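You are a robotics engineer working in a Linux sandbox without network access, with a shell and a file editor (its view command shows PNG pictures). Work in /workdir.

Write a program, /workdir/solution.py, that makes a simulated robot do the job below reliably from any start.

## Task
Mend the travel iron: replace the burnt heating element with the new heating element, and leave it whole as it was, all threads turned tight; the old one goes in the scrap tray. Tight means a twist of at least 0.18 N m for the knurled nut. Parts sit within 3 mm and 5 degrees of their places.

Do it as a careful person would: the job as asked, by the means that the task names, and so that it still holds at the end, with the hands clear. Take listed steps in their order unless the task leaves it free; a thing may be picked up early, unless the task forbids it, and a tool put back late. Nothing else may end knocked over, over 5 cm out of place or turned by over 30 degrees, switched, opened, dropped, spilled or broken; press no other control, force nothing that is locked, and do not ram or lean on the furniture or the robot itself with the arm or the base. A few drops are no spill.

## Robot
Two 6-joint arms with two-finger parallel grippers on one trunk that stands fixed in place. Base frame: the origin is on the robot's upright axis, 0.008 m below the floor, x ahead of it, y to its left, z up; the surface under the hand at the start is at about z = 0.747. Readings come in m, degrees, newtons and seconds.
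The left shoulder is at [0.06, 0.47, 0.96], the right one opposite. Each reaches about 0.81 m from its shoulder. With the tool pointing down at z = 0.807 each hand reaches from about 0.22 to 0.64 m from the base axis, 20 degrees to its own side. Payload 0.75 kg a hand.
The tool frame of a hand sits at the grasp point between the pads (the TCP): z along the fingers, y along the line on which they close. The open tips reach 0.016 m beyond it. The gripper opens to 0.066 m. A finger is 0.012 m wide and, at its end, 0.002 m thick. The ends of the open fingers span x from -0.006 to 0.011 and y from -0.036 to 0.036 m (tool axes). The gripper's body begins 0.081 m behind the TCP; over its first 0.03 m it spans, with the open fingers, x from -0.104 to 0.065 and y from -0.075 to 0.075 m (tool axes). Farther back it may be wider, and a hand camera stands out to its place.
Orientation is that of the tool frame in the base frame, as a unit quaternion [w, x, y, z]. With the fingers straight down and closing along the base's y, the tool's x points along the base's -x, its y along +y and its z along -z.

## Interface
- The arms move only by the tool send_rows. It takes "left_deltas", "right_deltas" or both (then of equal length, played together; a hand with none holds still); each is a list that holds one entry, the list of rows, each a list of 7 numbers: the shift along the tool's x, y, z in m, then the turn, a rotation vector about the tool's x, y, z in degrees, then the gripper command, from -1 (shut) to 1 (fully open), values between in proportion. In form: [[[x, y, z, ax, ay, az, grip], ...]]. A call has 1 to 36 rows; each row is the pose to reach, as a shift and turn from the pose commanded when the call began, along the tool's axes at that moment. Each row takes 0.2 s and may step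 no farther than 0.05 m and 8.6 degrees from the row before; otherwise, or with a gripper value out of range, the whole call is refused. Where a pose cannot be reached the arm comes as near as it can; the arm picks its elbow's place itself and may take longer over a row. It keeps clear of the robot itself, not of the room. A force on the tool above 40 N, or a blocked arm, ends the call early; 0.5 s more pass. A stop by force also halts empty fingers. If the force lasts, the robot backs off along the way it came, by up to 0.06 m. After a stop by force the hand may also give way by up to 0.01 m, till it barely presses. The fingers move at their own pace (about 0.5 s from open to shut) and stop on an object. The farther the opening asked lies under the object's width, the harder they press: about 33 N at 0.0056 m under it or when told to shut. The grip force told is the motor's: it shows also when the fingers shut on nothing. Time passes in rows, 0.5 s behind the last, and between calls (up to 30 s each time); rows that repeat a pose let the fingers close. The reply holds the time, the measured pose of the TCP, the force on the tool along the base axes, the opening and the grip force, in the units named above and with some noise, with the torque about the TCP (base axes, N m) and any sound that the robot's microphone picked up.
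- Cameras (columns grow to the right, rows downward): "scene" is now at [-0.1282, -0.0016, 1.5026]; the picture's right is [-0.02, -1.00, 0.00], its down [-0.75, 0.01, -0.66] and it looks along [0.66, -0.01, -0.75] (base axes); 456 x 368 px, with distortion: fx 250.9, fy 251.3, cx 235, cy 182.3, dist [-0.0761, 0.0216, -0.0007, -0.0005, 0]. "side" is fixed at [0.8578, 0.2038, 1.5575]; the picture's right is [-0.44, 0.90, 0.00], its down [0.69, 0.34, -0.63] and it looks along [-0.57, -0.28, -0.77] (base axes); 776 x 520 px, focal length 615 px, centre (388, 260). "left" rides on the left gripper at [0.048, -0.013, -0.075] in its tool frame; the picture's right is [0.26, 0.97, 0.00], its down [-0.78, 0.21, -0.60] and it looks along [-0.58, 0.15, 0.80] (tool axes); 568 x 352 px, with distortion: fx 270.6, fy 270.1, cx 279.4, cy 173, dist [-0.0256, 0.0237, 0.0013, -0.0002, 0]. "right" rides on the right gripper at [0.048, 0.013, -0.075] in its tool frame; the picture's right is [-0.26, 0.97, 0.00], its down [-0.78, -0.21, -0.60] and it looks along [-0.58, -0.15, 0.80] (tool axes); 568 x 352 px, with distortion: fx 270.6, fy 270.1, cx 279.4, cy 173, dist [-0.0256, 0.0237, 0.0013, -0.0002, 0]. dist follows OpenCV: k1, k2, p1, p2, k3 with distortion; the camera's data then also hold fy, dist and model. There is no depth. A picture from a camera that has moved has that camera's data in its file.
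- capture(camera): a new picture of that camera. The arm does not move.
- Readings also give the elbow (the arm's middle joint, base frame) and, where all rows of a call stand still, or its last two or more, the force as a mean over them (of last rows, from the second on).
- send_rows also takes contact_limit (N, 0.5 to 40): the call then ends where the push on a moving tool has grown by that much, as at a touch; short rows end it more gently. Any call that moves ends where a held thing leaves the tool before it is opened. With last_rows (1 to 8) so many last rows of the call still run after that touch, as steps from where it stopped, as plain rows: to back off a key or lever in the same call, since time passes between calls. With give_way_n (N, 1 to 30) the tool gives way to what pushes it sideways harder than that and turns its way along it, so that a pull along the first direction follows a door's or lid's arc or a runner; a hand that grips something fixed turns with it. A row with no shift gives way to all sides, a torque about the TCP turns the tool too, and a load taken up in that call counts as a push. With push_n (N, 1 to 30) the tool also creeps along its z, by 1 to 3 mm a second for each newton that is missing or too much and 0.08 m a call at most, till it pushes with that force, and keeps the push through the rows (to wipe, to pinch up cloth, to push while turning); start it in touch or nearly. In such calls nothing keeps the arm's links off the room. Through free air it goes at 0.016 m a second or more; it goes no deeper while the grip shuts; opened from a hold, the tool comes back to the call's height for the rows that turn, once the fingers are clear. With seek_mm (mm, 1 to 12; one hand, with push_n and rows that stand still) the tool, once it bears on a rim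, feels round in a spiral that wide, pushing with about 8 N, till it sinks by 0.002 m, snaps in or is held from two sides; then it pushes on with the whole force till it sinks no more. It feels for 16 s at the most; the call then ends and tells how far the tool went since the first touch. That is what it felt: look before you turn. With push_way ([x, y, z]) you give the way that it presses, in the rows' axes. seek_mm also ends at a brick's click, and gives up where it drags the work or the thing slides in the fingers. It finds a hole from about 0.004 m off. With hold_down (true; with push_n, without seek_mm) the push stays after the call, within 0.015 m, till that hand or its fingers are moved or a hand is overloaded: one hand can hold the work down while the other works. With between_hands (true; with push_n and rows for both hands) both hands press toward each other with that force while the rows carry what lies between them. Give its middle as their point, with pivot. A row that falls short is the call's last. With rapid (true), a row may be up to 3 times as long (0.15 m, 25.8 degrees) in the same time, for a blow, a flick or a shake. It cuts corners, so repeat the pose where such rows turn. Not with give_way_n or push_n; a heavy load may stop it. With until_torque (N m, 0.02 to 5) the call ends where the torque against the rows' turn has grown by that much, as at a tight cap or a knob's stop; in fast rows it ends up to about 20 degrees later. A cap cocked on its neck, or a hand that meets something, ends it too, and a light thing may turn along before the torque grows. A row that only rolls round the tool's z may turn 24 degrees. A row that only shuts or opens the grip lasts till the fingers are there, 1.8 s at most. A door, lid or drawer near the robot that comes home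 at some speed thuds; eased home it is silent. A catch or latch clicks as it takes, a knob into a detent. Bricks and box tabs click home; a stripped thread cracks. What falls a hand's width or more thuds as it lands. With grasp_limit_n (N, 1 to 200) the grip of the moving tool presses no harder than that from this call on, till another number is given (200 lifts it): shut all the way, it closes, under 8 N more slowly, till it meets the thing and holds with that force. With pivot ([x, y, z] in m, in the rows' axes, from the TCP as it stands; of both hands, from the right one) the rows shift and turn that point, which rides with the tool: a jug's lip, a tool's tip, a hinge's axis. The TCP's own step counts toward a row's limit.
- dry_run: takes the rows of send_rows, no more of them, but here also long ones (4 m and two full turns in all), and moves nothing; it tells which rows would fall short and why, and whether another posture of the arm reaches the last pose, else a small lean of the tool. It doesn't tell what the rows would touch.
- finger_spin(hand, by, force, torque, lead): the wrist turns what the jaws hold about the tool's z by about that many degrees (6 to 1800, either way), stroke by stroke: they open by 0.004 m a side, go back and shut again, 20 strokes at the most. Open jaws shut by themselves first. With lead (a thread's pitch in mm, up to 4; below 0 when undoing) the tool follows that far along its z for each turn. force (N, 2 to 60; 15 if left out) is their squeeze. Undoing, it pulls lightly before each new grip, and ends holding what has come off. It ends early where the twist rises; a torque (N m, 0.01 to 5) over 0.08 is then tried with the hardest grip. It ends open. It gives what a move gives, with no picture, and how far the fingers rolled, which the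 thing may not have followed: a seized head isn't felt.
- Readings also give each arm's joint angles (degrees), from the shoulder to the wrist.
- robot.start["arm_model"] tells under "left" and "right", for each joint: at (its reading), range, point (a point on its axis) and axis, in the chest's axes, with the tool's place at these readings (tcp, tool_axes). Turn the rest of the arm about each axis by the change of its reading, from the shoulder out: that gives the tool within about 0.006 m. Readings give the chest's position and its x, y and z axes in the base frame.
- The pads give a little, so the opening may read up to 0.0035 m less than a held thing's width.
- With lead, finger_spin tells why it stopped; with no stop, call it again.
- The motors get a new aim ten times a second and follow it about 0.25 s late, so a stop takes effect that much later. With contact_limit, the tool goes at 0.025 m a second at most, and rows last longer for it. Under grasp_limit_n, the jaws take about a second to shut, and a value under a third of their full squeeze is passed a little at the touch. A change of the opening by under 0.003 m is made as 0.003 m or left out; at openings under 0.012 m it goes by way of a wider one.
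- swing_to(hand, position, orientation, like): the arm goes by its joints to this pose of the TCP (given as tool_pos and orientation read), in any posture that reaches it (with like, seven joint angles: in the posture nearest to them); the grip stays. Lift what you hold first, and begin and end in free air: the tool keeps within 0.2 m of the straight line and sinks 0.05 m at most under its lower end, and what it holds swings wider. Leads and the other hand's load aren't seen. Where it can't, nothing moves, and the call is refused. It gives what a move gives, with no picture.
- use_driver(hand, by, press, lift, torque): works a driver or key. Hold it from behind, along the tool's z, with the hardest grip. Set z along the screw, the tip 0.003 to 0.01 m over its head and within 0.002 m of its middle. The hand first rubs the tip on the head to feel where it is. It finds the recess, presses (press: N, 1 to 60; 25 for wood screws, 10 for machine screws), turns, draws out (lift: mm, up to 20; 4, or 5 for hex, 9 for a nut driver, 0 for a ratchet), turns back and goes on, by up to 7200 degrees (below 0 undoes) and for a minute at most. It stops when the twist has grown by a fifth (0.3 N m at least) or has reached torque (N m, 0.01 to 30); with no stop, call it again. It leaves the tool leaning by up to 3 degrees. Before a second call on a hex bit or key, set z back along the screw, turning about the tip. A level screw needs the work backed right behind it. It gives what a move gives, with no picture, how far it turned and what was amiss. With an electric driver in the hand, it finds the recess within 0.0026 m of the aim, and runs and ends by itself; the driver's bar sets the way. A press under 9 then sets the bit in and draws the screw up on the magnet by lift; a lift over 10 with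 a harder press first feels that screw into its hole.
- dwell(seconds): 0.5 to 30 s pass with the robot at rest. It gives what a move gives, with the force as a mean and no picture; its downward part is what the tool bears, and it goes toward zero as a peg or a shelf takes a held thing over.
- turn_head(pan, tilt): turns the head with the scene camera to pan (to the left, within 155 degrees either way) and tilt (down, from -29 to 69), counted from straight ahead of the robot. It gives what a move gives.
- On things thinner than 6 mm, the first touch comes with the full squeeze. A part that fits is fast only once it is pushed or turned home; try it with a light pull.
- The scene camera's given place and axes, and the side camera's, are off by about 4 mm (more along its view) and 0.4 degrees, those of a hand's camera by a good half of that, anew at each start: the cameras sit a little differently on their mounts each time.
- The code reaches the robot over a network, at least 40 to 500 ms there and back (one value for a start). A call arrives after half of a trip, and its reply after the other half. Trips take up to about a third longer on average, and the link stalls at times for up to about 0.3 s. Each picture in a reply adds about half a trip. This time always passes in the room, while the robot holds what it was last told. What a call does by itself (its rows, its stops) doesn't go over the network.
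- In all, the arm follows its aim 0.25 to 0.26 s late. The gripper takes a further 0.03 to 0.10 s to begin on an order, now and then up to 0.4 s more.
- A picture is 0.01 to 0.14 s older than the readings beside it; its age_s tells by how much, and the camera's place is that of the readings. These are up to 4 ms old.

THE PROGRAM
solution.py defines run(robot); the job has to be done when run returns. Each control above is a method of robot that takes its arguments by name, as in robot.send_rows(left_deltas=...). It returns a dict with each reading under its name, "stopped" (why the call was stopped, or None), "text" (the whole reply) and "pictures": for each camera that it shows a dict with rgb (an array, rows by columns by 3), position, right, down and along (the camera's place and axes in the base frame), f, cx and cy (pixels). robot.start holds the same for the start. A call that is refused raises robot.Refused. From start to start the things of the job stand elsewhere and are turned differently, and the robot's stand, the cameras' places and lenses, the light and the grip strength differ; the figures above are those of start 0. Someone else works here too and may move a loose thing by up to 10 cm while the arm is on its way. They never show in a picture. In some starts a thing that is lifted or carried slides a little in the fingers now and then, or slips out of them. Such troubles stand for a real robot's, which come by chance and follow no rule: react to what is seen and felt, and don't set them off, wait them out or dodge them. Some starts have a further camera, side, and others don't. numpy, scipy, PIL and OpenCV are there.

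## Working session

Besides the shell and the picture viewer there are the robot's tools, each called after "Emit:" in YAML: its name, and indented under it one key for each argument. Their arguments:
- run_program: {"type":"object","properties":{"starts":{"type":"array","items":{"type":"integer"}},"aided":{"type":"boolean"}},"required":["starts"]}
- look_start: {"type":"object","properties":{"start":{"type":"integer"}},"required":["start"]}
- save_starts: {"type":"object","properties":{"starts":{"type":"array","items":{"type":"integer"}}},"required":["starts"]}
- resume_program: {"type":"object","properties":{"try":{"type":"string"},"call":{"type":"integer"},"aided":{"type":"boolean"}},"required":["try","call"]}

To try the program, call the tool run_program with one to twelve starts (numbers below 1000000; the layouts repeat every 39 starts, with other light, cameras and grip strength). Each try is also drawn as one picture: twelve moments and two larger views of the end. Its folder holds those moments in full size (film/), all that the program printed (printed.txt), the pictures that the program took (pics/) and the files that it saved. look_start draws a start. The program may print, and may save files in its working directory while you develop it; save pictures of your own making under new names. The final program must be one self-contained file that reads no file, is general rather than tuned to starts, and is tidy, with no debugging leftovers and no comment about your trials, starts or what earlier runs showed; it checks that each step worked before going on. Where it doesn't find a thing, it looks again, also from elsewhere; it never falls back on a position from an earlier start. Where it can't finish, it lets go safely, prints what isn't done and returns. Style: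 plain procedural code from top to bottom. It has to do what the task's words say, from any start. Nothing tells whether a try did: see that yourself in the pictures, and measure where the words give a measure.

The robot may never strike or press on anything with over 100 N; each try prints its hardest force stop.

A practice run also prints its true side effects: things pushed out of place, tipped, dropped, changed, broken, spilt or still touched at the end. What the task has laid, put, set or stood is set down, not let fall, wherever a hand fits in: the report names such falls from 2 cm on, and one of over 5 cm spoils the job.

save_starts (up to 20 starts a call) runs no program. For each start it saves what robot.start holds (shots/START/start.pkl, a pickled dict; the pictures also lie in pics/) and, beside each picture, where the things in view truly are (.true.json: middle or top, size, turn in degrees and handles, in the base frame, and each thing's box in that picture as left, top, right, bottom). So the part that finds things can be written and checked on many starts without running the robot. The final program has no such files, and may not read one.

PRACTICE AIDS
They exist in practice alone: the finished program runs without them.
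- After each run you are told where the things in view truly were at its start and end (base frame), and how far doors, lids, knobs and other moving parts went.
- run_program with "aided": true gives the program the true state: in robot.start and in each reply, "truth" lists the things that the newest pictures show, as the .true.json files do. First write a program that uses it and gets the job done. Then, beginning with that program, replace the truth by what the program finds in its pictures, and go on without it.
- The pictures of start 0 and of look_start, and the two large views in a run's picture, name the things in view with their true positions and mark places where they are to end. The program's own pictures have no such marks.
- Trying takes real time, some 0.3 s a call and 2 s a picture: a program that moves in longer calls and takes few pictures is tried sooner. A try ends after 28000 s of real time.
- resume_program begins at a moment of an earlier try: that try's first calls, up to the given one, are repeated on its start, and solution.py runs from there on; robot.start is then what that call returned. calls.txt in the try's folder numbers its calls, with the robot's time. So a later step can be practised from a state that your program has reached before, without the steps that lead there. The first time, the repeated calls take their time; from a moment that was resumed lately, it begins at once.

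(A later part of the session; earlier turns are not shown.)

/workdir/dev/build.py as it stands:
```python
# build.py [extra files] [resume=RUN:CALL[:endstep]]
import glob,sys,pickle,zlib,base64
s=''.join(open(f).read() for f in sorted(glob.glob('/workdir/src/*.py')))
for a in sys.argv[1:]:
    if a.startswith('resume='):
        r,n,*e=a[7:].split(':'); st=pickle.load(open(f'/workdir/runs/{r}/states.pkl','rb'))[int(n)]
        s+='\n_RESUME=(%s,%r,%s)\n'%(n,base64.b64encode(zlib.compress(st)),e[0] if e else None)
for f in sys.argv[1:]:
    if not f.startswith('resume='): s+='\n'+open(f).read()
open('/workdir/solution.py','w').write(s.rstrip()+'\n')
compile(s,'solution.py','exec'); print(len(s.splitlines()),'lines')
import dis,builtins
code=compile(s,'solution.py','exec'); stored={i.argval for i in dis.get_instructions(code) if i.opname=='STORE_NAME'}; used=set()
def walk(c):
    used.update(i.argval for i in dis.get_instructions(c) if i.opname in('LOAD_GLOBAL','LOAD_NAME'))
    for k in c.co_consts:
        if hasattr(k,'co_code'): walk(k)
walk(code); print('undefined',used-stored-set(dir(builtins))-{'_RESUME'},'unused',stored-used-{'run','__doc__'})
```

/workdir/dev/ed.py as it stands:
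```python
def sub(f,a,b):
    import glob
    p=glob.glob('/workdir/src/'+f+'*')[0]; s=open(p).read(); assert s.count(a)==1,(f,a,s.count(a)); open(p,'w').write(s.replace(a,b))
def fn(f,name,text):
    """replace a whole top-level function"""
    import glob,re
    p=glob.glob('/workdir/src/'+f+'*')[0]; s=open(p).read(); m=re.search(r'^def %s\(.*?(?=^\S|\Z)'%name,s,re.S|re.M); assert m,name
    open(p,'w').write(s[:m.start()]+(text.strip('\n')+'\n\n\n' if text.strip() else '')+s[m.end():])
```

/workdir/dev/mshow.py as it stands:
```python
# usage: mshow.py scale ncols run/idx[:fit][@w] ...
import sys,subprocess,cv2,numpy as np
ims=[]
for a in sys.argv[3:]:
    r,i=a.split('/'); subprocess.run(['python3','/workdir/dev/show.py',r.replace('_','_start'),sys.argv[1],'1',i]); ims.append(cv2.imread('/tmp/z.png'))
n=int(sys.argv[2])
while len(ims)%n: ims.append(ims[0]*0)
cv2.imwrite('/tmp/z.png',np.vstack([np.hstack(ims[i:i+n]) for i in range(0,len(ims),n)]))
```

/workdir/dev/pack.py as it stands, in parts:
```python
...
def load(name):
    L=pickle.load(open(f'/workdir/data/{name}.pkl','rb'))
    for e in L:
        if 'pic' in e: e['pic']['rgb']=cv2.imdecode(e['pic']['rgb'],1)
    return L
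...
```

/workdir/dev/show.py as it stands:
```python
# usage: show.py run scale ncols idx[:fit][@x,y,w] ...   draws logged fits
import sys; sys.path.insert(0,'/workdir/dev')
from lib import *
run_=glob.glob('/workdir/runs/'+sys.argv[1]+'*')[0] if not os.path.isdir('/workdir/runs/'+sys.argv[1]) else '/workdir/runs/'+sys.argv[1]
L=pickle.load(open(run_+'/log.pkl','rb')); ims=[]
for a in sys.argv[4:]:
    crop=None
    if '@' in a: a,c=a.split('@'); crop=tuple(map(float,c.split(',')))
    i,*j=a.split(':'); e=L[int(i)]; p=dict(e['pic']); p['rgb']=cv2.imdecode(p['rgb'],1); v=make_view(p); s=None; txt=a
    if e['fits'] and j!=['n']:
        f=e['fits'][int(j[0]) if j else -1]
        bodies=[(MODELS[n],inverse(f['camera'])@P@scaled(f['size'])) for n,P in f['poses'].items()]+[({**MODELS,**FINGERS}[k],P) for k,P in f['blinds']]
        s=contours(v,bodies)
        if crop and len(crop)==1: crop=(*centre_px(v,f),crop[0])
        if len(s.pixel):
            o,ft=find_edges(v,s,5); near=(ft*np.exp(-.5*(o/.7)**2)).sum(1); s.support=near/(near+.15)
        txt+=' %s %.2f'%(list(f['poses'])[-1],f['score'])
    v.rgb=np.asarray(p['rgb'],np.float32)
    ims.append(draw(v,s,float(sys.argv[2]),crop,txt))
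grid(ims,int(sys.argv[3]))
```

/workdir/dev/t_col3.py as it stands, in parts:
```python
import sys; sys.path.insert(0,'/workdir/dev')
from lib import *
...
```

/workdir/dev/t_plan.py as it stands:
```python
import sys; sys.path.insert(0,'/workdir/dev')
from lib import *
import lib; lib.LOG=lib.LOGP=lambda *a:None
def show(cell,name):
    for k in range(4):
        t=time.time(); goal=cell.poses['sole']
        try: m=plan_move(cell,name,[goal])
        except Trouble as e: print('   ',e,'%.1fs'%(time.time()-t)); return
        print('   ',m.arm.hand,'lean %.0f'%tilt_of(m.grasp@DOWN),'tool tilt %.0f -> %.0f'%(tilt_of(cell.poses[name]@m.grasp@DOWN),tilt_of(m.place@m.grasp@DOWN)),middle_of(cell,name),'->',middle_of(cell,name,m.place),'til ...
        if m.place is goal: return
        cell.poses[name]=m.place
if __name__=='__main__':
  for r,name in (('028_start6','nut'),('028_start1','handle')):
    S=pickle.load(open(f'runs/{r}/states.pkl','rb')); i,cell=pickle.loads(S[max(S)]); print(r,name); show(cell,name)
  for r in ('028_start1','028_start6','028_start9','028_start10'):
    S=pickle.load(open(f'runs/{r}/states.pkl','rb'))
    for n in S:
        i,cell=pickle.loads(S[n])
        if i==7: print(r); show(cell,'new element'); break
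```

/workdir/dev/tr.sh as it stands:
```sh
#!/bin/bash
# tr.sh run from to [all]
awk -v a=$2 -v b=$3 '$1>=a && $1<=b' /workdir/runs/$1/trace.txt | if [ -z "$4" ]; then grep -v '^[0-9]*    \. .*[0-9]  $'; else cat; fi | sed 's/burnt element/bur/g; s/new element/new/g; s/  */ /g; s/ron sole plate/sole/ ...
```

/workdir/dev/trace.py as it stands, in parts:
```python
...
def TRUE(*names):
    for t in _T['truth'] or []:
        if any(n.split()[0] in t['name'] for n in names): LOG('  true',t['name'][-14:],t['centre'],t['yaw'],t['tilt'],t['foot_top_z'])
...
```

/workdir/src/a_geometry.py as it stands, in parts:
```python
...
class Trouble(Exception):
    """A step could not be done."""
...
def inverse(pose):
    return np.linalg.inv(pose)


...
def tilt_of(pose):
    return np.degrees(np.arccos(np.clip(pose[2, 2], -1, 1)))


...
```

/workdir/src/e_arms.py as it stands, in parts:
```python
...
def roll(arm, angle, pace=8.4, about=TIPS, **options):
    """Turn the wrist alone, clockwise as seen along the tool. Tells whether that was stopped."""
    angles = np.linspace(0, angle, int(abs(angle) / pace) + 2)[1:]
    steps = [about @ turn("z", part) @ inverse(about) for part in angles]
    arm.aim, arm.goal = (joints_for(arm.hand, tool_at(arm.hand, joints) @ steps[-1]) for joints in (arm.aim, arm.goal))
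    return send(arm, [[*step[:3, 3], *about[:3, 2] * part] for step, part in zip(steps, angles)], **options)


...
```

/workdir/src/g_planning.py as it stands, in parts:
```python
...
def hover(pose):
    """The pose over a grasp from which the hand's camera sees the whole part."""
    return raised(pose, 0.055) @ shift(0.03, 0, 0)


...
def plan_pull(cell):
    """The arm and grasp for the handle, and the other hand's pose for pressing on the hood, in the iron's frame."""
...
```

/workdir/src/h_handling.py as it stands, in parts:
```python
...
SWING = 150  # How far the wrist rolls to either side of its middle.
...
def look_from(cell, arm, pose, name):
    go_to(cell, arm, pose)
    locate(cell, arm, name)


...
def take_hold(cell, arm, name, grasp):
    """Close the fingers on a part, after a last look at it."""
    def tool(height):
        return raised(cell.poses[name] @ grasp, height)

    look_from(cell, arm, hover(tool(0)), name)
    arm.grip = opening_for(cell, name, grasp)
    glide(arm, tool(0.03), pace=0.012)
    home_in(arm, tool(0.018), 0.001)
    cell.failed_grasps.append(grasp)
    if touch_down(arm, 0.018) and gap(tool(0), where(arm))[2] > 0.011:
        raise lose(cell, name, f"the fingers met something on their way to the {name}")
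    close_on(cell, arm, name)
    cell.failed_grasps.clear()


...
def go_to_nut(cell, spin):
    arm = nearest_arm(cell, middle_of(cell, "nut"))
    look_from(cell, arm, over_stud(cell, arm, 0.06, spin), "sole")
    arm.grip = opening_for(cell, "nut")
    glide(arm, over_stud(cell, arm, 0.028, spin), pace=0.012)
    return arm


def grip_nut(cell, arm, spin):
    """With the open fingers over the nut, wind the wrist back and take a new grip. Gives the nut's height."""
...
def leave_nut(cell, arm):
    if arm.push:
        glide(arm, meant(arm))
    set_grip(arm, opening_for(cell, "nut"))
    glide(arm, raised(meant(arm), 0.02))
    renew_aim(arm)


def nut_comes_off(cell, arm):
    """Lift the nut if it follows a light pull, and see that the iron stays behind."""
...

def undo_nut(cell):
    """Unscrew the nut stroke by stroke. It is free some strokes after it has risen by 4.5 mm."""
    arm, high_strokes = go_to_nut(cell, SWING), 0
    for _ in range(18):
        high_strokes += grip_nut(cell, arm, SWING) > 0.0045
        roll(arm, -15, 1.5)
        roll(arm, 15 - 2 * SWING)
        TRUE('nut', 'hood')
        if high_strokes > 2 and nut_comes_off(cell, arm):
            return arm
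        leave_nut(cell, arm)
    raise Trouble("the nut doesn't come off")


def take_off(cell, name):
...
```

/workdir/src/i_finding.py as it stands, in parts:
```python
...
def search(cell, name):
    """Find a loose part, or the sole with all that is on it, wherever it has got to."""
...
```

```bash
cd /workdir && cat > /tmp/e.py <<'E'
import sys; sys.path.insert(0,'/workdir/dev')
from ed import *
fn('h','undo_nut','''
def undo_nut(cell):
    """Unscrew the nut stroke by stroke. It may be free once it has risen far, or rises no more."""
    arm, heights = go_to_nut(cell, SWING), [0, 0]
    for _ in range(18):
        heights.append(grip_nut(cell, arm, SWING))
        roll(arm, -15, 1.5)
        roll(arm, 15 - 2 * SWING)
        TRUE('nut', 'hood')
        if heights[-3] > np.clip(heights[-1] - 0.0005, 0.0025, 0.0045) and nut_comes_off(cell, arm):
            return arm
        leave_nut(cell, arm)
    raise Trouble("the nut doesn't come off")
''')
sub('h','''    look_from(cell, arm, hover(tool(0)), name)
''','''    planned = tool(0)
    look_from(cell, arm, hover(planned), name)
    if tilt_of(inverse(planned) @ tool(0)) > 10:
        raise Trouble(f"the {name} doesn't lie as it seemed to")
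''')
E
python3 /tmp/e.py; bash dev/tr.sh 043_start818 80 100 | grep "fit\|cand" | cut -c1-120;  bash dev/tr.sh 043_start798 680 712 | grep "fit\|cand" | awk '!s[$1 $4]++' | cut -c1-120
```

```text
89 candidate 0.58 0.61 [ 263.9 -179.9 746.3]
89 candidate 0.00 0.61 [ 263.1 -176.4 748.2]
89 candidate 0.00 0.53 [ 271.8 -153.5 739.7]
89 candidate 0.33 0.49 [ 263.3 -171.9 775. ]
89 candidate 0.56 0.60 [ 263.7 -180.3 746.8]
89 candidate 0.53 0.60 [ 263. -181.2 748.6]
89 candidate 0.34 0.40 [ 277.5 -124.5 743.3]
89 candidate 0.32 0.30 [ 270.2 -120.7 766.6]
89 candidate 0.26 0.22 [ 306.9 -182.6 763.4]
89 candidate 0.23 0.25 [ 302. -191.5 780.6]
92 fit 15 new 0.53 [-2.8 1.3 -2.2 -0.5 -7.8 0.6] tilt5.8 ERR [ 1.2 6.5 -11.8] 0 t24
92 fit 15 new 0.53 [ -0.4 7.8 -14.1 0. -7.3 0.6] tilt5.6 ERR [ 1.2 6.4 -11.8] 0 t24
92 fit 15 new 0.54 [ 2. 14.4 -25.7 0.2 -7. 0.6] tilt5.4 ERR [ 1.2 6.3 -11.4] 1 t24
92 fit 15 new 0.54 [-2.6 1.5 -2.6 1.5 -6. 0.7] tilt5.4 ERR [ 1.4 6.6 -12.3] 1 t24
92 fit 15 new 0.52 [-0.1 0.1 0.3 0.5 -1. 0.1] tilt7.0 ERR [ 1.1 6.5 -11.5] 1 t24
92 fit 15 new 0.52 [-0.1 0.1 0.2 -0.1 -1.4 0.1] tilt6.9 ERR [ 1.1 6.5 -11.6] 1 t24
92 fit 15 new 0.53 [-0. 0.2 -0.5 -0.4 -1.6 -0.1] tilt6.7 ERR [ 1.1 6.5 -11.8] 1 t24
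100 fit 17 sole+bur+hood+nut+handle 0.65 [-0.3 -1.2 0.1 -0. -0. -0.1] tilt0.0 ERR [-4.9 0.1 0.8] 0 t0
686 fit 68 nut 0.73 [-0.5 0.5 0.1 -6. -2.1 -0.4] tilt6.3 ERR [6.7 6. 4.4] 63 t0
693 fit 69 sole+bur+hood 0.42 [-4.8 3.2 -0.2 -0. 0. 0.8] tilt0.0 ERR [-0.3 7.5 4. ] 1 t0
699 candidate 0.66 0.79 [494. -67. 763.1]
699 candidate 0.35 0.60 [480.8 -39.3 752.9]
699 candidate 0.38 0.64 [518.9 -79.8 744. ]
699 candidate 0.38 0.39 [448.2 -8.4 762.8]
699 candidate 0.14 0.17 [485.9 2.3 755.9]
705 fit 71 sole+bur+hood 0.62 [ 0.6 1.2 -0.6 -0. 0. -0.1] tilt0.0 ERR [3.6 4.2 1.6] 1 t0
```

```bash
cd /workdir && python3 dev/build.py dev/trace.py
```

```text
1749 lines
undefined set() unused set()
```

Emit:
run_program:
  starts: [806,807,808,809,810,811,812,813,814,815,816,817]
  aided: true

```text
start 806: the program ran to its end; ended at 389 s after 160 calls; force stops 8, the hardest at 63 N; side effects: ti handle is still touched; picture: runs/044_start806/film.png
truly, at the start (base frame, m): travel iron sole plate middle [0.364, 0.113, 0.757], turned -158.0 degrees; new heating element middle [0.364, -0.118, 0.749], turned 54.0 degrees; travel iron hood middle [0.364, 0.113, 0.758], turned -158.0 degrees; knurled nut middle [0.379, 0.119, 0.778], turned -116.0 degrees; travel iron handle middle [0.375, 0.118, 0.801], turned -158.0 degrees; scrap top [0.434, 0.357, 0.736], turned -107.0 degrees; scrap tray middle [0.434, 0.357, 0.736], turned -107.0 degrees; spares tray middle [0.31, -0.188, 0.737], turned -95.0 degrees
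truly, at the end (base frame, m): travel iron sole plate middle [0.298, 0.326, 0.757], turned 86.0 degrees; new heating element middle [0.364, -0.118, 0.749], turned 54.0 degrees; travel iron hood middle [0.298, 0.325, 0.758], turned 85.0 degrees; knurled nut middle [0.297, 0.31, 0.778], turned 128.0 degrees; travel iron handle middle [0.293, 0.576, 1.025], turned -155.0 degrees; scrap top [0.434, 0.357, 0.736], turned -107.0 degrees; scrap tray middle [0.434, 0.357, 0.736], turned -107.0 degrees; small orange t-shirt middle [0.66, 0.623, 0.765], its own corners (two of the hem, then the upper outer ends) [[0.576, 0.62, 0.737], [0.646, 0.628, 0.736], [0.69, 0.513, 0.735], [0.614, 0.704, 0.735]], the middle of its top edge [0.732, 0.586, 0.739], 20% lying open
While pulling the handle off: stopped in row 2 (left hand): the force on the tool passed its limit at 42 N (the readings are from after the stop); the commanded pose is now the measured one
While pulling the handle off: stopped in row 6 (left hand): the force on the tool passed its limit at 63 N (the readings are from after the stop); the commanded pose is now the measured one
While pulling the handle off: stopped in row 5 (left hand): the force on the tool passed its limit at 49 N (the readings are from after the stop); the commanded pose is now the measured one
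While pulling the handle off: stopped in row 4 (left hand): the force on the tool passed its limit at 50 N (the readings are from after the stop); the commanded pose is now the measured one
While pulling the handle off: stopped in row 4 (left hand): the force on the tool passed its limit at 62 N (the readings are from after the stop); the commanded pose is now the measured one
While pulling the handle off: stopped in row 4 (left hand): the force on the tool passed its limit at 49 N (the readings are from after the stop); the commanded pose is now the measured one
While pulling the handle off: stopped in row 4 (left hand): the force on the tool passed its limit at 61 N (the readings are from after the stop); the commanded pose is now the measured one
Not done: pulling the handle off; undoing the nut; lifting the hood off; putting the burnt element in the scrap tray; fitting the new element; fitting the hood; starting the nut on its thread; turning the nut tight; pressing the handle home

start 807: the program ran to its end; ended at 1233 s after 586 calls; force stops 0; side effects: none; picture: runs/044_start807/film.png
truly, at the start (base frame, m): travel iron sole plate middle [0.38, -0.107, 0.776], turned -106.0 degrees; new heating element middle [0.313, -0.402, 0.768], turned -81.0 degrees; travel iron hood middle [0.38, -0.107, 0.776], turned -106.0 degrees; knurled nut middle [0.385, -0.091, 0.796], turned -106.0 degrees; travel iron handle middle [0.383, -0.095, 0.822], turned -106.0 degrees; scrap top [0.445, 0.12, 0.753], turned -83.0 degrees; scrap tray middle [0.445, 0.12, 0.754], turned -83.0 degrees; spares tray middle [0.308, -0.342, 0.755], turned -130.0 degrees
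truly, at the end (base frame, m): travel iron sole plate middle [0.379, -0.11, 0.776], turned -107.0 degrees; new heating element middle [0.381, -0.105, 0.766], turned -108.0 degrees; travel iron hood middle [0.38, -0.11, 0.776], turned -107.0 degrees; knurled nut middle [0.384, -0.094, 0.796], turned -171.0 degrees; travel iron handle middle [0.383, -0.098, 0.822], turned -107.0 degrees; burnt heating element middle [0.444, 0.118, 0.76], turned -84.0 degrees; scrap top [0.445, 0.12, 0.753], turned -83.0 degrees; spares tray middle [0.305, -0.34, 0.755], turned -130.0 degrees
The nut is tight: 0.37 N m at the wrist.
The iron is mended.

start 808: the program ran to its end; ended at 1274 s after 619 calls; force stops 0; side effects: none; picture: runs/044_start808/film.png
truly, at the start (base frame, m): travel iron sole plate middle [0.307, 0.122, 0.772], turned -114.0 degrees; new heating element middle [0.433, -0.071, 0.765], turned -122.0 degrees; travel iron hood middle [0.307, 0.122, 0.773], turned -114.0 degrees; knurled nut middle [0.313, 0.137, 0.791], turned 35.0 degrees; travel iron handle middle [0.311, 0.133, 0.815], turned -114.0 degrees; scrap top [0.375, 0.359, 0.752], turned -70.0 degrees; spares tray middle [0.406, -0.087, 0.753], turned -76.0 degrees; scrap tray middle [0.375, 0.359, 0.753], turned -70.0 degrees
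truly, at the end (base frame, m): travel iron sole plate middle [0.299, 0.127, 0.772], turned -114.0 degrees; new heating element middle [0.301, 0.131, 0.763], turned -114.0 degrees; travel iron hood middle [0.299, 0.127, 0.773], turned -114.0 degrees; knurled nut middle [0.306, 0.141, 0.791], turned 155.0 degrees; travel iron handle middle [0.304, 0.137, 0.815], turned -114.0 degrees; burnt heating element middle [0.372, 0.357, 0.759], turned -69.0 degrees; scrap top [0.373, 0.359, 0.752], turned -69.0 degrees; small orange t-shirt middle [0.428, 0.788, 0.781], its own corners (two of the hem, then the upper outer ends) [[0.349, 0.76, 0.752], [0.414, 0.789, 0.751], [0.49, 0.692, 0.751], [0.36, 0.851, 0.751]], the middle of its top edge [0.508, 0.774, 0.755], 20% lying open; scrap tray middle [0.373, 0.359, 0.753], turned -69.0 degrees; ironing tub middle [0.514, 0.79, 0.784], turned -81.0 degrees; small orange t-shirt middle [0.601, 0.803, 0.781], its own corners (two of the hem, then the upper outer ends) [[0.573, 0.789, 0.751], [0.601, 0.785, 0.751], [0.678, 0.73, 0.751], [0.571, 0.899, 0.751]], the middle of its top edge [0.638, 0.838, 0.752], 20% lying open
While starting the nut on its thread: the nut doesn't lie as it seemed to
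The nut is tight: 0.42 N m at the wrist.
The iron is mended.

start 809: the program ran to its end; ended at 1232 s after 602 calls; force stops 0; side effects: none; picture: runs/044_start809/film.png
truly, at the start (base frame, m): travel iron sole plate middle [0.405, 0.073, 0.771], turned -71.0 degrees; new heating element middle [0.55, -0.293, 0.762], turned 39.0 degrees; travel iron hood middle [0.405, 0.073, 0.771], turned -71.0 degrees; knurled nut middle [0.4, 0.09, 0.793], turned 170.0 degrees; travel iron handle middle [0.401, 0.085, 0.818], turned -71.0 degrees; scrap top [0.315, 0.287, 0.747], turned -92.0 degrees; scrap tray middle [0.315, 0.287, 0.748], turned -92.0 degrees; spares tray middle [0.467, -0.26, 0.749], turned -51.0 degrees
truly, at the end (base frame, m): travel iron sole plate middle [0.403, 0.079, 0.771], turned -71.0 degrees; new heating element middle [0.401, 0.084, 0.761], turned -71.0 degrees; travel iron hood middle [0.403, 0.079, 0.771], turned -71.0 degrees; knurled nut middle [0.397, 0.096, 0.791], turned -94.0 degrees; travel iron handle middle [0.399, 0.091, 0.818], turned -71.0 degrees; burnt heating element middle [0.312, 0.286, 0.754], turned -93.0 degrees; scrap top [0.314, 0.287, 0.747], turned -92.0 degrees; small orange t-shirt middle [0.484, 0.623, 0.777], its own corners (two of the hem, then the upper outer ends) [[0.406, 0.59, 0.748], [0.469, 0.623, 0.747], [0.551, 0.531, 0.747], [0.412, 0.683, 0.747]], the middle of its top edge [0.564, 0.613, 0.751], 20% lying open; ironing tub middle [0.569, 0.629, 0.781], turned -77.0 degrees; scrap tray middle [0.314, 0.287, 0.748], turned -92.0 degrees; small orange t-shirt middle [0.655, 0.647, 0.777], its own corners (two of the hem, then the upper outer ends) [[0.628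, 0.632, 0.747], [0.656, 0.629, 0.747], [0.737, 0.578, 0.747], [0.62, 0.742, 0.747]], the middle of its top edge [0.69, 0.685, 0.748], 20% lying open
The nut is tight: 0.43 N m at the wrist.
The iron is mended.

start 810: the program ran to its end; ended at 1320 s after 660 calls; force stops 0; side effects: none; picture: runs/044_start810/film.png
truly, at the start (base frame, m): travel iron sole plate middle [0.406, -0.132, 0.765], turned -125.0 degrees; new heating element middle [0.244, -0.299, 0.755], turned 180.0 degrees; travel iron hood middle [0.406, -0.132, 0.765], turned -125.0 degrees; knurled nut middle [0.416, -0.117, 0.787], turned 162.0 degrees; travel iron handle middle [0.414, -0.121, 0.814], turned -125.0 degrees; scrap top [0.454, 0.161, 0.74], turned -146.0 degrees; scrap tray middle [0.454, 0.161, 0.741], turned -146.0 degrees; spares tray middle [0.156, -0.335, 0.741], turned -130.0 degrees
truly, at the end (base frame, m): travel iron sole plate middle [0.4, -0.136, 0.765], turned -125.0 degrees; new heating element middle [0.403, -0.131, 0.754], turned -126.0 degrees; travel iron hood middle [0.4, -0.135, 0.765], turned -125.0 degrees; knurled nut middle [0.411, -0.121, 0.786], turned -173.0 degrees; travel iron handle middle [0.408, -0.125, 0.814], turned -125.0 degrees; burnt heating element middle [0.454, 0.164, 0.748], turned 33.0 degrees; scrap top [0.455, 0.16, 0.74], turned -146.0 degrees; spares tray middle [0.156, -0.335, 0.741], turned -130.0 degrees
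While fitting the new element: the right arm can't get to [ 0.4 -0.1  0.8]
The nut is tight: 0.41 N m at the wrist.
The iron is mended.

start 811: the program ran to its end; ended at 1733 s after 799 calls; force stops 0; side effects: none; picture: runs/044_start811/film.png
truly, at the start (base frame, m): travel iron sole plate middle [0.322, 0.102, 0.772], turned -60.0 degrees; new heating element middle [0.429, -0.094, 0.765], turned -59.0 degrees; travel iron hood middle [0.322, 0.102, 0.773], turned -60.0 degrees; knurled nut middle [0.313, 0.116, 0.793], turned 49.0 degrees; travel iron handle middle [0.316, 0.112, 0.817], turned -60.0 degrees; scrap top [0.27, 0.401, 0.75], turned -90.0 degrees; spares tray middle [0.434, -0.134, 0.752], turned -96.0 degrees; scrap tray middle [0.27, 0.401, 0.751], turned -90.0 degrees
truly, at the end (base frame, m): travel iron sole plate middle [0.318, 0.104, 0.772], turned -58.0 degrees; new heating element middle [0.315, 0.108, 0.763], turned -59.0 degrees; travel iron hood middle [0.318, 0.104, 0.773], turned -58.0 degrees; knurled nut middle [0.309, 0.118, 0.792], turned 50.0 degrees; travel iron handle middle [0.311, 0.115, 0.817], turned -58.0 degrees; burnt heating element middle [0.271, 0.405, 0.757], turned -91.0 degrees; scrap top [0.27, 0.401, 0.75], turned -90.0 degrees; small orange t-shirt middle [0.421, 0.744, 0.78], its own corners (two of the hem, then the upper outer ends) [[0.343, 0.711, 0.751], [0.406, 0.744, 0.75], [0.488, 0.652, 0.75], [0.348, 0.803, 0.75]], the middle of its top edge [0.501, 0.735, 0.754], 20% lying open; scrap tray middle [0.27, 0.401, 0.751], turned -90.0 degrees; ironing tub middle [0.506, 0.751, 0.787], turned -77.0 degrees; small orange t-shirt middle [0.592, 0.769, 0.78],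 its own corners (two of the hem, then the upper outer ends) [[0.565, 0.753, 0.75], [0.593, 0.751, 0.75], [0.674, 0.7, 0.75], [0.557, 0.863, 0.75]], the middle of its top edge [0.627, 0.806, 0.751], 20% lying open
While fitting the new element: stopped in row 23 (left hand): the held thing left the tool; the commanded pose is now the measured one
While fitting the new element: stopped in row 8 (right hand): the held thing left the tool; the commanded pose is now the measured one
The nut is tight: 0.41 N m at the wrist.
The iron is mended.

start 812: the program ran to its end; ended at 1675 s after 769 calls; force stops 2, the hardest at 40 N; side effects: none; picture: runs/044_start812/film.png
truly, at the start (base frame, m): travel iron sole plate middle [0.489, -0.077, 0.76], turned -80.0 degrees; new heating element middle [0.411, -0.302, 0.753], turned 149.0 degrees; travel iron hood middle [0.489, -0.077, 0.761], turned -80.0 degrees; knurled nut middle [0.487, -0.061, 0.78], turned -93.0 degrees; travel iron handle middle [0.487, -0.065, 0.803], turned -80.0 degrees; scrap top [0.434, 0.151, 0.74], turned -103.0 degrees; scrap tray middle [0.434, 0.151, 0.74], turned -103.0 degrees; spares tray middle [0.384, -0.313, 0.741], turned -98.0 degrees
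truly, at the end (base frame, m): travel iron sole plate middle [0.483, -0.066, 0.76], turned -148.0 degrees; new heating element middle [0.486, -0.064, 0.751], turned -148.0 degrees; travel iron hood middle [0.483, -0.066, 0.761], turned -148.0 degrees; knurled nut middle [0.496, -0.058, 0.779], turned -49.0 degrees; travel iron handle middle [0.492, -0.06, 0.803], turned -148.0 degrees; burnt heating element middle [0.433, 0.148, 0.746], turned -104.0 degrees; scrap top [0.435, 0.15, 0.74], turned -103.0 degrees; spares tray middle [0.386, -0.311, 0.741], turned -98.0 degrees; small orange t-shirt middle [0.603, 0.526, 0.769], its own corners (two of the hem, then the upper outer ends) [[0.52, 0.516, 0.74], [0.589, 0.53, 0.739], [0.642, 0.419, 0.739], [0.551, 0.603, 0.739]], the middle of its top edge [0.678, 0.494, 0.743], 20% lying open
While turning the nut tight: the sole is not where it was
The nut is tight: 0.36 N m at the wrist.
The iron is mended.

start 813: the program ran to its end; ended at 1504 s after 609 calls; force stops 0; side effects: none; picture: runs/044_start813/film.png
truly, at the start (base frame, m): travel iron sole plate middle [0.413, -0.016, 0.763], turned -103.0 degrees; new heating element middle [0.415, -0.363, 0.753], turned 70.0 degrees; travel iron hood middle [0.413, -0.016, 0.763], turned -103.0 degrees; knurled nut middle [0.417, 0.001, 0.786], turned -173.0 degrees; travel iron handle middle [0.416, -0.003, 0.813], turned -103.0 degrees; scrap top [0.391, 0.25, 0.738], turned -77.0 degrees; spares tray middle [0.45, -0.313, 0.739], turned -112.0 degrees; scrap tray middle [0.391, 0.25, 0.738], turned -77.0 degrees
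truly, at the end (base frame, m): travel iron sole plate middle [0.409, -0.021, 0.763], turned -106.0 degrees; new heating element middle [0.411, -0.016, 0.752], turned -105.0 degrees; travel iron hood middle [0.409, -0.021, 0.763], turned -106.0 degrees; knurled nut middle [0.414, -0.003, 0.784], turned 129.0 degrees; travel iron handle middle [0.413, -0.008, 0.813], turned -106.0 degrees; burnt heating element middle [0.39, 0.247, 0.745], turned -78.0 degrees; scrap top [0.391, 0.25, 0.738], turned -77.0 degrees; small orange t-shirt middle [0.489, 0.61, 0.768], its own corners (two of the hem, then the upper outer ends) [[0.41, 0.583, 0.739], [0.474, 0.611, 0.738], [0.549, 0.513, 0.737], [0.422, 0.674, 0.737]], the middle of its top edge [0.569, 0.595, 0.741], 20% lying open; ironing tub middle [0.574, 0.61, 0.774], turned -81.0 degrees; spares tray middle [0.45, -0.313, 0.739], turned -112.0 degrees; small orange t-shirt middle [0.662, 0.622, 0.768], its own corners (two of the hem, then the upper outer ends) [[0.634, 0.609, 0.738], [0.661, 0.604, 0.737], [0.738, 0.548, 0.737], [0.634, 0.719, 0.738]], the middle of its top edge [0.7, 0.657, 0.738], 20% lying open; scrap tray middle [0.391, 0.25, 0.738], turned -77.0 degrees
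The nut is tight: 0.41 N m at the wrist.
The iron is mended.

start 814: the program ran to its end; ended at 1463 s after 663 calls; force stops 0; side effects: none; picture: runs/044_start814/film.png
truly, at the start (base frame, m): travel iron sole plate middle [0.335, -0.008, 0.76], turned -149.0 degrees; new heating element middle [0.31, -0.314, 0.754], turned -74.0 degrees; travel iron hood middle [0.335, -0.008, 0.761], turned -149.0 degrees; knurled nut middle [0.349, 0.0, 0.78], turned -68.0 degrees; travel iron handle middle [0.345, -0.002, 0.803], turned -149.0 degrees; scrap top [0.298, 0.208, 0.74], turned -88.0 degrees; scrap tray middle [0.298, 0.208, 0.74], turned -88.0 degrees; spares tray middle [0.288, -0.36, 0.741], turned -91.0 degrees
truly, at the end (base frame, m): travel iron sole plate middle [0.335, -0.004, 0.76], turned -149.0 degrees; new heating element middle [0.339, -0.002, 0.751], turned -149.0 degrees; travel iron hood middle [0.335, -0.004, 0.761], turned -149.0 degrees; knurled nut middle [0.349, 0.004, 0.779], turned -3.0 degrees; travel iron handle middle [0.345, 0.002, 0.803], turned -149.0 degrees; burnt heating element middle [0.295, 0.208, 0.746], turned -88.0 degrees; scrap top [0.298, 0.208, 0.74], turned -88.0 degrees; spares tray middle [0.289, -0.359, 0.741], turned -91.0 degrees; small orange t-shirt middle [0.549, 0.494, 0.769], its own corners (two of the hem, then the upper outer ends) [[0.466, 0.487, 0.74], [0.535, 0.499, 0.739], [0.585, 0.386, 0.739], [0.499, 0.573, 0.739]], the middle of its top edge [0.623, 0.461, 0.743], 20% lying open; ironing tub middle [0.632, 0.475, 0.771], turned -95.0 degrees
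While putting the burnt element in the scrap tray: stopped in row 12 (left hand): the held thing left the tool; the commanded pose is now the measured one
The nut is tight: 0.38 N m at the wrist.
The iron is mended.

start 815: the program ran to its end; ended at 1185 s after 584 calls; force stops 0; side effects: none; picture: runs/044_start815/film.png
truly, at the start (base frame, m): travel iron sole plate middle [0.426, 0.026, 0.775], turned -109.0 degrees; new heating element middle [0.354, -0.173, 0.766], turned -145.0 degrees; travel iron hood middle [0.426, 0.026, 0.776], turned -109.0 degrees; knurled nut middle [0.432, 0.041, 0.795], turned 77.0 degrees; travel iron handle middle [0.43, 0.037, 0.818], turned -109.0 degrees; scrap top [0.373, 0.266, 0.755], turned -64.0 degrees; spares tray middle [0.403, -0.275, 0.756], turned -86.0 degrees; scrap tray middle [0.373, 0.266, 0.756], turned -64.0 degrees
truly, at the end (base frame, m): travel iron sole plate middle [0.433, 0.021, 0.775], turned -108.0 degrees; new heating element middle [0.434, 0.025, 0.766], turned -108.0 degrees; travel iron hood middle [0.433, 0.02, 0.775], turned -108.0 degrees; knurled nut middle [0.438, 0.036, 0.794], turned -77.0 degrees; travel iron handle middle [0.437, 0.032, 0.818], turned -108.0 degrees; burnt heating element middle [0.372, 0.264, 0.761], turned -65.0 degrees; scrap top [0.373, 0.266, 0.755], turned -64.0 degrees; small orange t-shirt middle [0.531, 0.596, 0.784], its own corners (two of the hem, then the upper outer ends) [[0.449, 0.577, 0.755], [0.516, 0.598, 0.754], [0.58, 0.493, 0.753], [0.471, 0.667, 0.753]], the middle of its top edge [0.609, 0.572, 0.757], 20% lying open; ironing tub middle [0.616, 0.587, 0.787], turned -88.0 degrees; spares tray middle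 [0.403, -0.275, 0.756], turned -86.0 degrees; scrap tray middle [0.373, 0.266, 0.756], turned -64.0 degrees
While starting the nut on its thread: the nut doesn't lie as it seemed to
The nut is tight: 0.38 N m at the wrist.
The iron is mended.

start 816: the program ran to its end; ended at 1467 s after 650 calls; force stops 0; side effects: none; picture: runs/044_start816/film.png
truly, at the start (base frame, m): travel iron sole plate middle [0.482, 0.089, 0.768], turned -134.0 degrees; new heating element middle [0.398, -0.217, 0.759], turned -84.0 degrees; travel iron hood middle [0.482, 0.089, 0.769], turned -134.0 degrees; knurled nut middle [0.495, 0.102, 0.789], turned -134.0 degrees; travel iron handle middle [0.491, 0.098, 0.817], turned -134.0 degrees; scrap top [0.428, 0.445, 0.744], turned -126.0 degrees; spares tray middle [0.427, -0.188, 0.745], turned -95.0 degrees; scrap tray middle [0.428, 0.445, 0.745], turned -126.0 degrees
truly, at the end (base frame, m): travel iron sole plate middle [0.481, 0.092, 0.768], turned -132.0 degrees; new heating element middle [0.484, 0.096, 0.758], turned -132.0 degrees; travel iron hood middle [0.481, 0.092, 0.769], turned -132.0 degrees; knurled nut middle [0.493, 0.105, 0.789], turned 161.0 degrees; travel iron handle middle [0.49, 0.102, 0.817], turned -132.0 degrees; burnt heating element middle [0.425, 0.447, 0.751], turned -126.0 degrees; scrap top [0.428, 0.445, 0.744], turned -126.0 degrees; scrap tray middle [0.428, 0.445, 0.745], turned -126.0 degrees; small orange t-shirt middle [0.561, 0.723, 0.773], its own corners (two of the hem, then the upper outer ends) [[0.479, 0.705, 0.745], [0.546, 0.726, 0.744], [0.61, 0.62, 0.743], [0.501, 0.795, 0.743]], the middle of its top edge [0.638, 0.699, 0.747],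 20% lying open
The nut is tight: 0.41 N m at the wrist.
The iron is mended.

start 817: the program ran to its end; ended at 1504 s after 725 calls; force stops 0; side effects: none; picture: runs/044_start817/film.png
truly, at the start (base frame, m): travel iron sole plate middle [0.499, -0.074, 0.777], turned -18.0 degrees; new heating element middle [0.532, -0.242, 0.77], turned 64.0 degrees; travel iron hood middle [0.499, -0.074, 0.778], turned -18.0 degrees; knurled nut middle [0.484, -0.069, 0.798], turned 56.0 degrees; travel iron handle middle [0.488, -0.071, 0.822], turned -18.0 degrees; scrap top [0.542, 0.226, 0.756], turned -64.0 degrees; spares tray middle [0.596, -0.273, 0.757], turned -91.0 degrees; scrap tray middle [0.542, 0.226, 0.757], turned -64.0 degrees
truly, at the end (base frame, m): travel iron sole plate middle [0.501, -0.078, 0.777], turned -17.0 degrees; new heating element middle [0.496, -0.076, 0.768], turned -17.0 degrees; travel iron hood middle [0.502, -0.078, 0.778], turned -18.0 degrees; knurled nut middle [0.485, -0.073, 0.798], turned -29.0 degrees; travel iron handle middle [0.49, -0.075, 0.822], turned -17.0 degrees; burnt heating element middle [0.544, 0.224, 0.763], turned 115.0 degrees; scrap top [0.542, 0.226, 0.756], turned -64.0 degrees
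The nut is tight: 0.37 N m at the wrist.
The iron is mended.
```

```bash
cd /workdir && bash dev/tr.sh 044_start806 100 142 all | awk '!s[$1 $2]++' | cut -c1-140
```

```text
100 . l t274 [377.4 118.8 841.6] q5 72.6 F [1.7, -1.2, 4.1] Mz 0.01 op41.0 0.0 
101 . l t276 [378.2 120.5 841.4] q5 72.7 F [1.2, -2.9, 4.5] Mz 0.0 op41.0 0.0 
101 home_in miss [-0.5 -0.7 0.2 0. 0.4 0.1] trim [-0.8 1.2 -1.5 0.2 0. 0. ] q [48.2 31.8 86.7 -1.5 61.5 72.8]
102 . l t277 [378.4 120.8 836.9] q5 72.7 F [2.4, -2.4, 3.5] Mz -0.01 op41.0 0.0 
103 . l t278 [378.7 120.5 833.6] q5 72.7 F [1.7, -2.0, 3.7] Mz -0.03 op41.0 0.2 
104 . l t279 [378.3 120.8 830.4] q5 72.7 F [0.9, -1.6, 2.8] Mz -0.02 op41.0 0.0 
105 . l t281 [377.9 120.9 827. ] q5 72.7 F [1.7, -2.8, 3.7] Mz 0.01 op41.0 0.0 
106 . l t282 [378. 120.9 823. ] q5 72.7 F [1.8, -1.4, 2.9] Mz -0.01 op41.0 0.0 
107 . l t283 [377.6 120.8 821.9] q5 72.9 F [-4.3, 4.3, 3.4] Mz -0.04 op19.4 33.1 
108 . r t290 [ 279.1 -350.6 969.6] q5 1.7 F [1.9, -0.5, 2.9] Mz 0.19 op7.0 0.1 
109 . r t296 [257.6 -80.3 889.7] q5 37.2 F [-3.9, -5.7, 1.8] Mz 0.07 op7.0 0.0 
110 . r t300 [257.1 -77.6 844.7] q5 22.4 F [0.3, 0.1, 3.6] Mz 0.02 op7.0 0.1 
111 . swing r t301 [257. -77.6 844.6] q5 22.4 F [-1.4, -0.7, 3.9] Mz -0.09 op7.0 0.1 
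112 . r t305 [315.4 65.3 775.8] q5 34.3 F [-4.8, -11.8, 12.5] Mz -0.06 op6.7 0.1 
113 . r t306 [315.4 65.3 775.8] q5 34.2 F [-5.4, -10.9, 11.7] Mz -0.04 op6.8 0.1 
114 . l t308 [377.5 125.3 822.4] q5 72.7 F [-0.5, 0.8, -13.6] Mz -0.01 op19.4 32.7 
115 . r t309 [314.6 64.5 771.1] q5 34.3 F [-3.0, -7.9, 9.2] Mz -0.02 op7.0 0.1 
116 . l t310 [377.7 124.9 822.7] q5 72.3 F [2.4, -2.5, -14.7] Mz -0.11 op19.4 33.0 
117 . r t311 [315. 64.5 770.8] q5 33.6 F [-2.3, -3.1, 10.4] Mz -0.02 op7.0 0.0 
118 . l t312 [377.9 125.2 823. ] q5 72.2 F [0.8, 0.6, -16.3] Mz -0.16 op19.4 33.1 
119 . r t313 [315.2 64.2 770.6] q5 33.4 F [-2.8, -5.4, 15.2] Mz 0.07 op7.0 0.0 
120 . l t315 [377.9 124.8 823.9] q5 72.3 F [0.6, -1.2, -19.4] Mz -0.15 op19.4 32.9 
121 . r t316 [314.3 62.8 766.4] q5 33.4 F [-1.2, -0.4, 17.1] Mz -0.04 op7.0 0.0 
122 . l t317 [385.3 124.2 832.6] q5 72.0 F [1.9, 1.1, -16.5] Mz -0.16 op19.4 33.2 
122 lift left handle
123 . l t319 [378.2 125.7 833.8] q5 72.2 F [5.8, -6.5, -13.2] Mz -0.09 op19.4 32.9 
124 fit 18 handle 0.71 [ 2.7 1.6 0.1 0. -0.1 0.6] tilt0.6 ERR [6.4 0.6 4. ] 0 t2
125 . l t321 [378.2 125.6 833.8] q5 72.2 F [5.7, -4.9, -13.1] Mz -0.1 op19.4 32.7 
126 . r t322 [313.6 63.5 766.2] q5 33.9 F [0.1, -1.8, 0.9] Mz -0.04 op7.0 0.0 
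127 . r t326 [256.6 -76.6 842.4] q5 22.5 F [4.4, 6.1, -4.8] Mz 0.0 op7.0 0.0 
128 . r t333 [ 265.2 -178.9 918.1] q5 13.1 F [4.9, 5.4, -4.2] Mz -0.15 op65.5 0.1 
129 . r t339 [ 290.8 -508.7 1008.8] q5 -4.9 F [-4.8, 1.6, -3.2] Mz -0.02 op65.5 0.1 
130 . r t343 [ 296.4 -574.2 1024.1] q5 -1.8 F [-4.2, 1.6, -3.1] Mz -0.01 op65.5 0.1 
131 . swing r t344 [ 296.4 -574.1 1024.4] q5 -1.8 F [-4.6, 2.0, -4.4] Mz -0.01 op65.5 0.0 
131 park left
131 set_down left 
132 . l t350 [304.9 275.7 861.3] q5 -44.2 F [8.5, -7.1, -11.3] Mz 0.0 op19.4 32.7 
133 . l t353 [299.1 297.2 818.6] q5 -64.5 F [-7.7, 6.0, 37.0] Mz -0.05 op19.2 32.9 
134 . swing l t354 [299.2 297.1 818.6] q5 -64.6 F [-8.9, 5.2, 37.4] Mz -0.08 op19.2 32.5 
135 fit 19 handle 0.56 [ 0.6 0.3 0. 0.1 -0. -0.9] tilt1.8 ERR [ 7.3 -4.5 0.1] -1 t0
136 . l t356 [298.8 297. 817.5] q5 -65.6 F [-1.7, 0.1, -3.5] Mz 0.02 op19.3 32.6 STOP stopped in row 2 (left hand): the force on the tool pa
136 TROUBLE stopped in row 2 (left hand): the force on the tool passed its limit at 42 N (the readings are from after the stop); the command
136 recover 
136 park left
136 set_down left 
137 . swing l t357 [298.7 297.1 817.5] q5 -65.5 F [0.9, -0.2, -2.3] Mz 0.05 op19.2 32.8 
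138 . l t358 [299.1 296. 813.5] q5 -69.2 F [-4.2, 3.8, 27.9] Mz -0.11 op18.5 32.7 
139 . swing l t359 [299.1 295.9 813.4] q5 -69.2 F [-4.7, 3.8, 28.2] Mz -0.11 op18.4 33.1 
140 fit 20 handle 0.43 [ 1. -4.4 0.5 -0.2 -0. -1. ] tilt1.9 ERR [ 7.6 -9. -2.6] -1 t0
141 . l t362 [299.2 294.2 802.1] q5 -74.0 F [-3.0, 0.6, 3.7] Mz 0.04 op16.4 33.0 STOP stopped in row 6 (left hand): the force on the tool pa
141 recover 
141 park left
141 set_down left 
142 . swing l t362 [299.1 294.2 802.1] q5 -73.9 F [-2.2, 0.7, 1.0] Mz 0.07 op16.3 32.6 
```

```bash
cd /workdir && n=$(grep TROUBLE runs/044_start812/trace.txt | cut -d' ' -f1); grep "STOP" runs/044_start812/trace.txt | sed 's/  */ /g' | cut -c1-190; bash dev/tr.sh 044_start812 $((n-22)) $((n)) all | awk '!s[$1 $2 $3]++' | cut -c1-120
```

```text
520 . send_ r t1226 [489.1 -59.2 788.3] q5 143.8 F [-9.8, -9.8, -1.2] Mz -0.07 op21.2 33.0 STOP stopped in row 36 (right hand): the torque grew by the amount asked; the commanded pose is now
540 . send_ r t1275 [491.8 -53.7 788.4] q5 -16.6 F [-11.6, -11.7, -0.6] Mz -0.03 op22.7 32.9 STOP stopped in row 17 (right hand): the torque grew by the amount asked; the commanded pose is n
583 . send_ r t1340 [489.5 -54.9 788.1] q5 -137.9 F [7.4, 7.5, 3.3] Mz -0.04 op22.3 33.0 STOP stopped in row 4 (right hand): the torque grew by the amount asked; the commanded pose is now th
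625 . send_ r t1405 [496.8 -49.4 792.7] q5 38.2 F [-5.7, -5.7, -5.1] Mz -0.02 op21.2 33.0 STOP stopped in row 25 (right hand): the force on the tool passed its limit at 40 N (the readings ar
656 . send_ r t1473 [494.3 -47.4 798. ] q5 -63.0 F [-7.5, -6.2, -0.5] Mz 0.02 op21.2 32.6 STOP stopped in row 13 (right hand): the force on the tool passed its limit at 40 N (the readings ar
701 . send_ r t1546 [497.9 -52.3 789.6] q5 17.2 F [-14.6, -14.1, -1.4] Mz -0.08 op21.2 32.8 STOP stopped in row 22 (right hand): the torque grew by the amount asked; the commanded pose is no
608 . r t1376 [490.2 -50.4 790.2] q5 -122.4 F [-9.8, -8.5, 9.6] Mz 0.01 op21.2 33.1 
608 true avel iron hood [0.5, -0.069, 0.761] -73.0 0 [0.745, 0.776]
608 true knurled nut [0.495, -0.054, 0.78] 96.0 0 [0.774, 0.786]
609 . r t1378 [490.5 -50.1 790.1] q5 -120.9 F [9.9, 8.1, 11.1] Mz 0.07 op21.2 33.0 
609 true avel iron hood [0.5, -0.069, 0.761] -73.0 0 [0.745, 0.776]
609 true knurled nut [0.495, -0.054, 0.78] 94.0 0 [0.774, 0.786]
610 . r t1379 [490.5 -50.1 790.1] q5 -118.8 F [9.1, 9.6, 11.8] Mz 0.07 op21.2 33.2 
610 true avel iron hood [0.5, -0.069, 0.761] -73.0 0 [0.745, 0.776]
610 true knurled nut [0.495, -0.054, 0.78] 92.0 0 [0.774, 0.786]
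611 . r t1381 [490.6 -49.9 790.1] q5 -116.7 F [4.2, 3.9, 11.3] Mz 0.06 op21.2 32.9 
611 true avel iron hood [0.5, -0.069, 0.761] -73.0 0 [0.745, 0.776]
611 true knurled nut [0.495, -0.054, 0.78] 90.0 0 [0.774, 0.786]
612 . r t1382 [490.5 -49.8 790.1] q5 -114.8 F [10.1, 8.1, 12.7] Mz 0.05 op21.2 33.5 
612 true avel iron hood [0.5, -0.069, 0.761] -73.0 0 [0.745, 0.776]
612 true knurled nut [0.495, -0.054, 0.78] 88.0 0 [0.774, 0.786]
613 . r t1384 [490.5 -49.8 790. ] q5 -112.7 F [-9.8, -9.2, 9.5] Mz 0.01 op21.2 33.2 
613 true avel iron hood [0.5, -0.069, 0.761] -73.0 0 [0.745, 0.776]
613 true knurled nut [0.495, -0.054, 0.78] 86.0 0 [0.774, 0.786]
614 . r t1385 [490.4 -49.8 790. ] q5 -110.9 F [4.0, 3.6, 9.4] Mz 0.04 op21.2 32.9 
614 true avel iron hood [0.5, -0.069, 0.761] -73.0 0 [0.745, 0.776]
614 true knurled nut [0.495, -0.054, 0.78] 84.0 0 [0.774, 0.786]
615 . r t1387 [490.6 -49.6 789.9] q5 -108.8 F [9.4, 8.4, 11.5] Mz 0.06 op21.2 33.1 
615 true avel iron hood [0.5, -0.069, 0.761] -73.0 0 [0.745, 0.776]
615 true knurled nut [0.495, -0.054, 0.78] 82.0 0 [0.774, 0.786]
616 . r t1388 [490.5 -49.6 790. ] q5 -108.4 F [12.2, 10.9, 6.0] Mz 0.05 op21.2 33.0 
617 . r t1390 [489.8 -49.2 789.7] q5 -108.4 F [-1.7, -1.7, 1.1] Mz 0.02 op42.5 0.0 
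618 . r t1391 [489.4 -49. 815.9] q5 -108.2 F [7.5, 6.7, -4.2] Mz 0.0 op42.5 0.1 
619 . swing r t1392 [489.4 -49. 816. ] q5 -108.2 F [0.7, 0.2, -3.7] Mz -0.04 op42.5 0.2 
620 . r t1393 [490.4 -47.8 817.5] q5 -151.6 F [15.5, 14.1, -3.0] Mz 0.01 op42.5 0.1 
621 fit 75 sole+new+hood+nut 0.53 [ 0.3 0.8 -0.2 -0. -0. 0.2] tilt0.2 ERR [-0.5 -3.2 4.4] 0 t0
621 on pins nut 1.673055202031204
622 . r t1396 [491.3 -50.4 790.3] q5 -152.5 F [-12.7, -12.5, 1.5] Mz -0.01 op42.5 0.0 
622 home_in miss [-0.3 -0.3 0.9 -0.1 0. -0.2] trim [0. 0. 0. 0. 0. 0.] q [ 43.6 68.4 26.5 1.8 84.7 -152.4]
623 . r t1398 [491.8 -50.6 790.2] q5 -152.5 F [11.7, 11.0, 5.9] Mz 0.06 op21.2 32.4 
624 . r t1399 [491.6 -50.8 790.1] q5 -152.5 F [-7.2, -7.4, 6.5] Mz 0.05 op21.2 32.8 
625 . r t1405 [496.8 -49.4 792.7] q5 38.2 F [-5.7, -5.7, -5.1] Mz -0.02 op21.2 33.0 STOP stopped in row 25 (right hand):
625 true avel iron hood [0.485, -0.064, 0.763] -140.0 0 [0.747, 0.78]
625 true knurled nut [0.497, -0.053, 0.782] -109.0 0 [0.776, 0.788]
626 . r t1406 [496.8 -49.4 792.8] q5 38.2 F [-2.6, -2.3, -1.9] Mz 0.04 op42.1 0.0 
627 . r t1408 [496. -49.5 814.3] q5 38.1 F [14.6, 13.4, -3.2] Mz -0.01 op42.1 0.2 
628 . swing r t1409 [493.6 -51.6 811.6] q5 38.1 F [17.2, 15.2, -2.9] Mz 0.02 op42.1 0.0 
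629 . r t1412 [494.9 -51.4 814.5] q5 -151.9 F [2.0, 2.6, -3.2] Mz -0.04 op42.1 0.0 
630 fit 76 sole+new+hood+nut 0.17 [-0.7 -0.3 0.1 0. -0. -8.1] tilt0.2 ERR [12.8 -8.5 4.5] 59 t0
630 TROUBLE the sole is not where it was
630 recover 
```

```bash
cd /workdir && for r in runs/03[2-7]* runs/04*; do [ -f $r/trace.txt ] || continue; sed -n '/pull_handle/,/lift .* handle/p' $r/trace.txt | sed 's/\[ */[/g; s/  */ /g' | python3 -c "
import sys,re
L=[l for l in sys.stdin if ' . send' in l]
H=[l for l in L if float(re.search(r'op([\d.]+)',l).group(1))<10]
if H:
  z=lambda l:[float(x) for x in re.search(r'\[(.*?)\]',l).group(1).split()]
  F=lambda l:eval(re.search(r'F (\[.*?\])',l).group(1))
  H=[l for l in H if z(l)[2]<z(H[-1])[2]+25]
  print('${r#*start}:n%d dz%.0f F0 %.0f Fe %.0f pull%.0f %s'%(len(H)-1,z(H[0])[2]-z(H[-1])[2],F(H[0])[2],F(H[-1])[2],min(F(l)[2] for l in L[-6:]),'' if any('pop' in l for l in L) else 'NOPOP'))
"; done | paste - - - | column -t -s$'\t'; ls runs/044_start806/film; python3 dev/mshow.py 1 2 044_806/17 044_806/18; python3 - <<'E'
import sys; sys.path.insert(0,'/workdir/dev')
from t_plan import *
S=pickle.load(open('runs/044_start806/states.pkl','rb')); cell=[pickle.loads(b)[1] for b in S.values() if pickle.loads(b)[0]==3][0]
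R=[]; lib.LOGP=lambda *a:R.append(a); w,g,p=plan_pull(cell); print(cell.size,cell.table,[a.offsets for a in cell.arms])
for r in sorted(R)[:5]: print(np.round(r,3))
E
```

```text
00_0s.png
01_18s.png
02_42s.png
03_79s.png
04_109s.png
05_146s.png
06_182s.png
07_215s.png
08_247s.png
09_290s.png
10_343s.png
11_389s.png
0.960029661840007 0.733128495921355 [array([-0.295,  0.023, -0.774,  0.027,  0.189, -2.034]), array([ 0.802,  0.374, -1.349, -2.435,  0.23 ,  2.027])]
[104.581   0.083   0.     20.     55.    180.     35.      1.   ]
[105.246   0.083   0.     20.     55.    270.     39.      1.   ]
[106.529   0.083   0.     20.     55.    180.     27.      1.   ]
[106.852   0.083   0.     20.     55.     90.     40.      1.   ]
[108.576   0.083   0.     20.     55.    270.     24.      1.   ]bash: column: command not found
```

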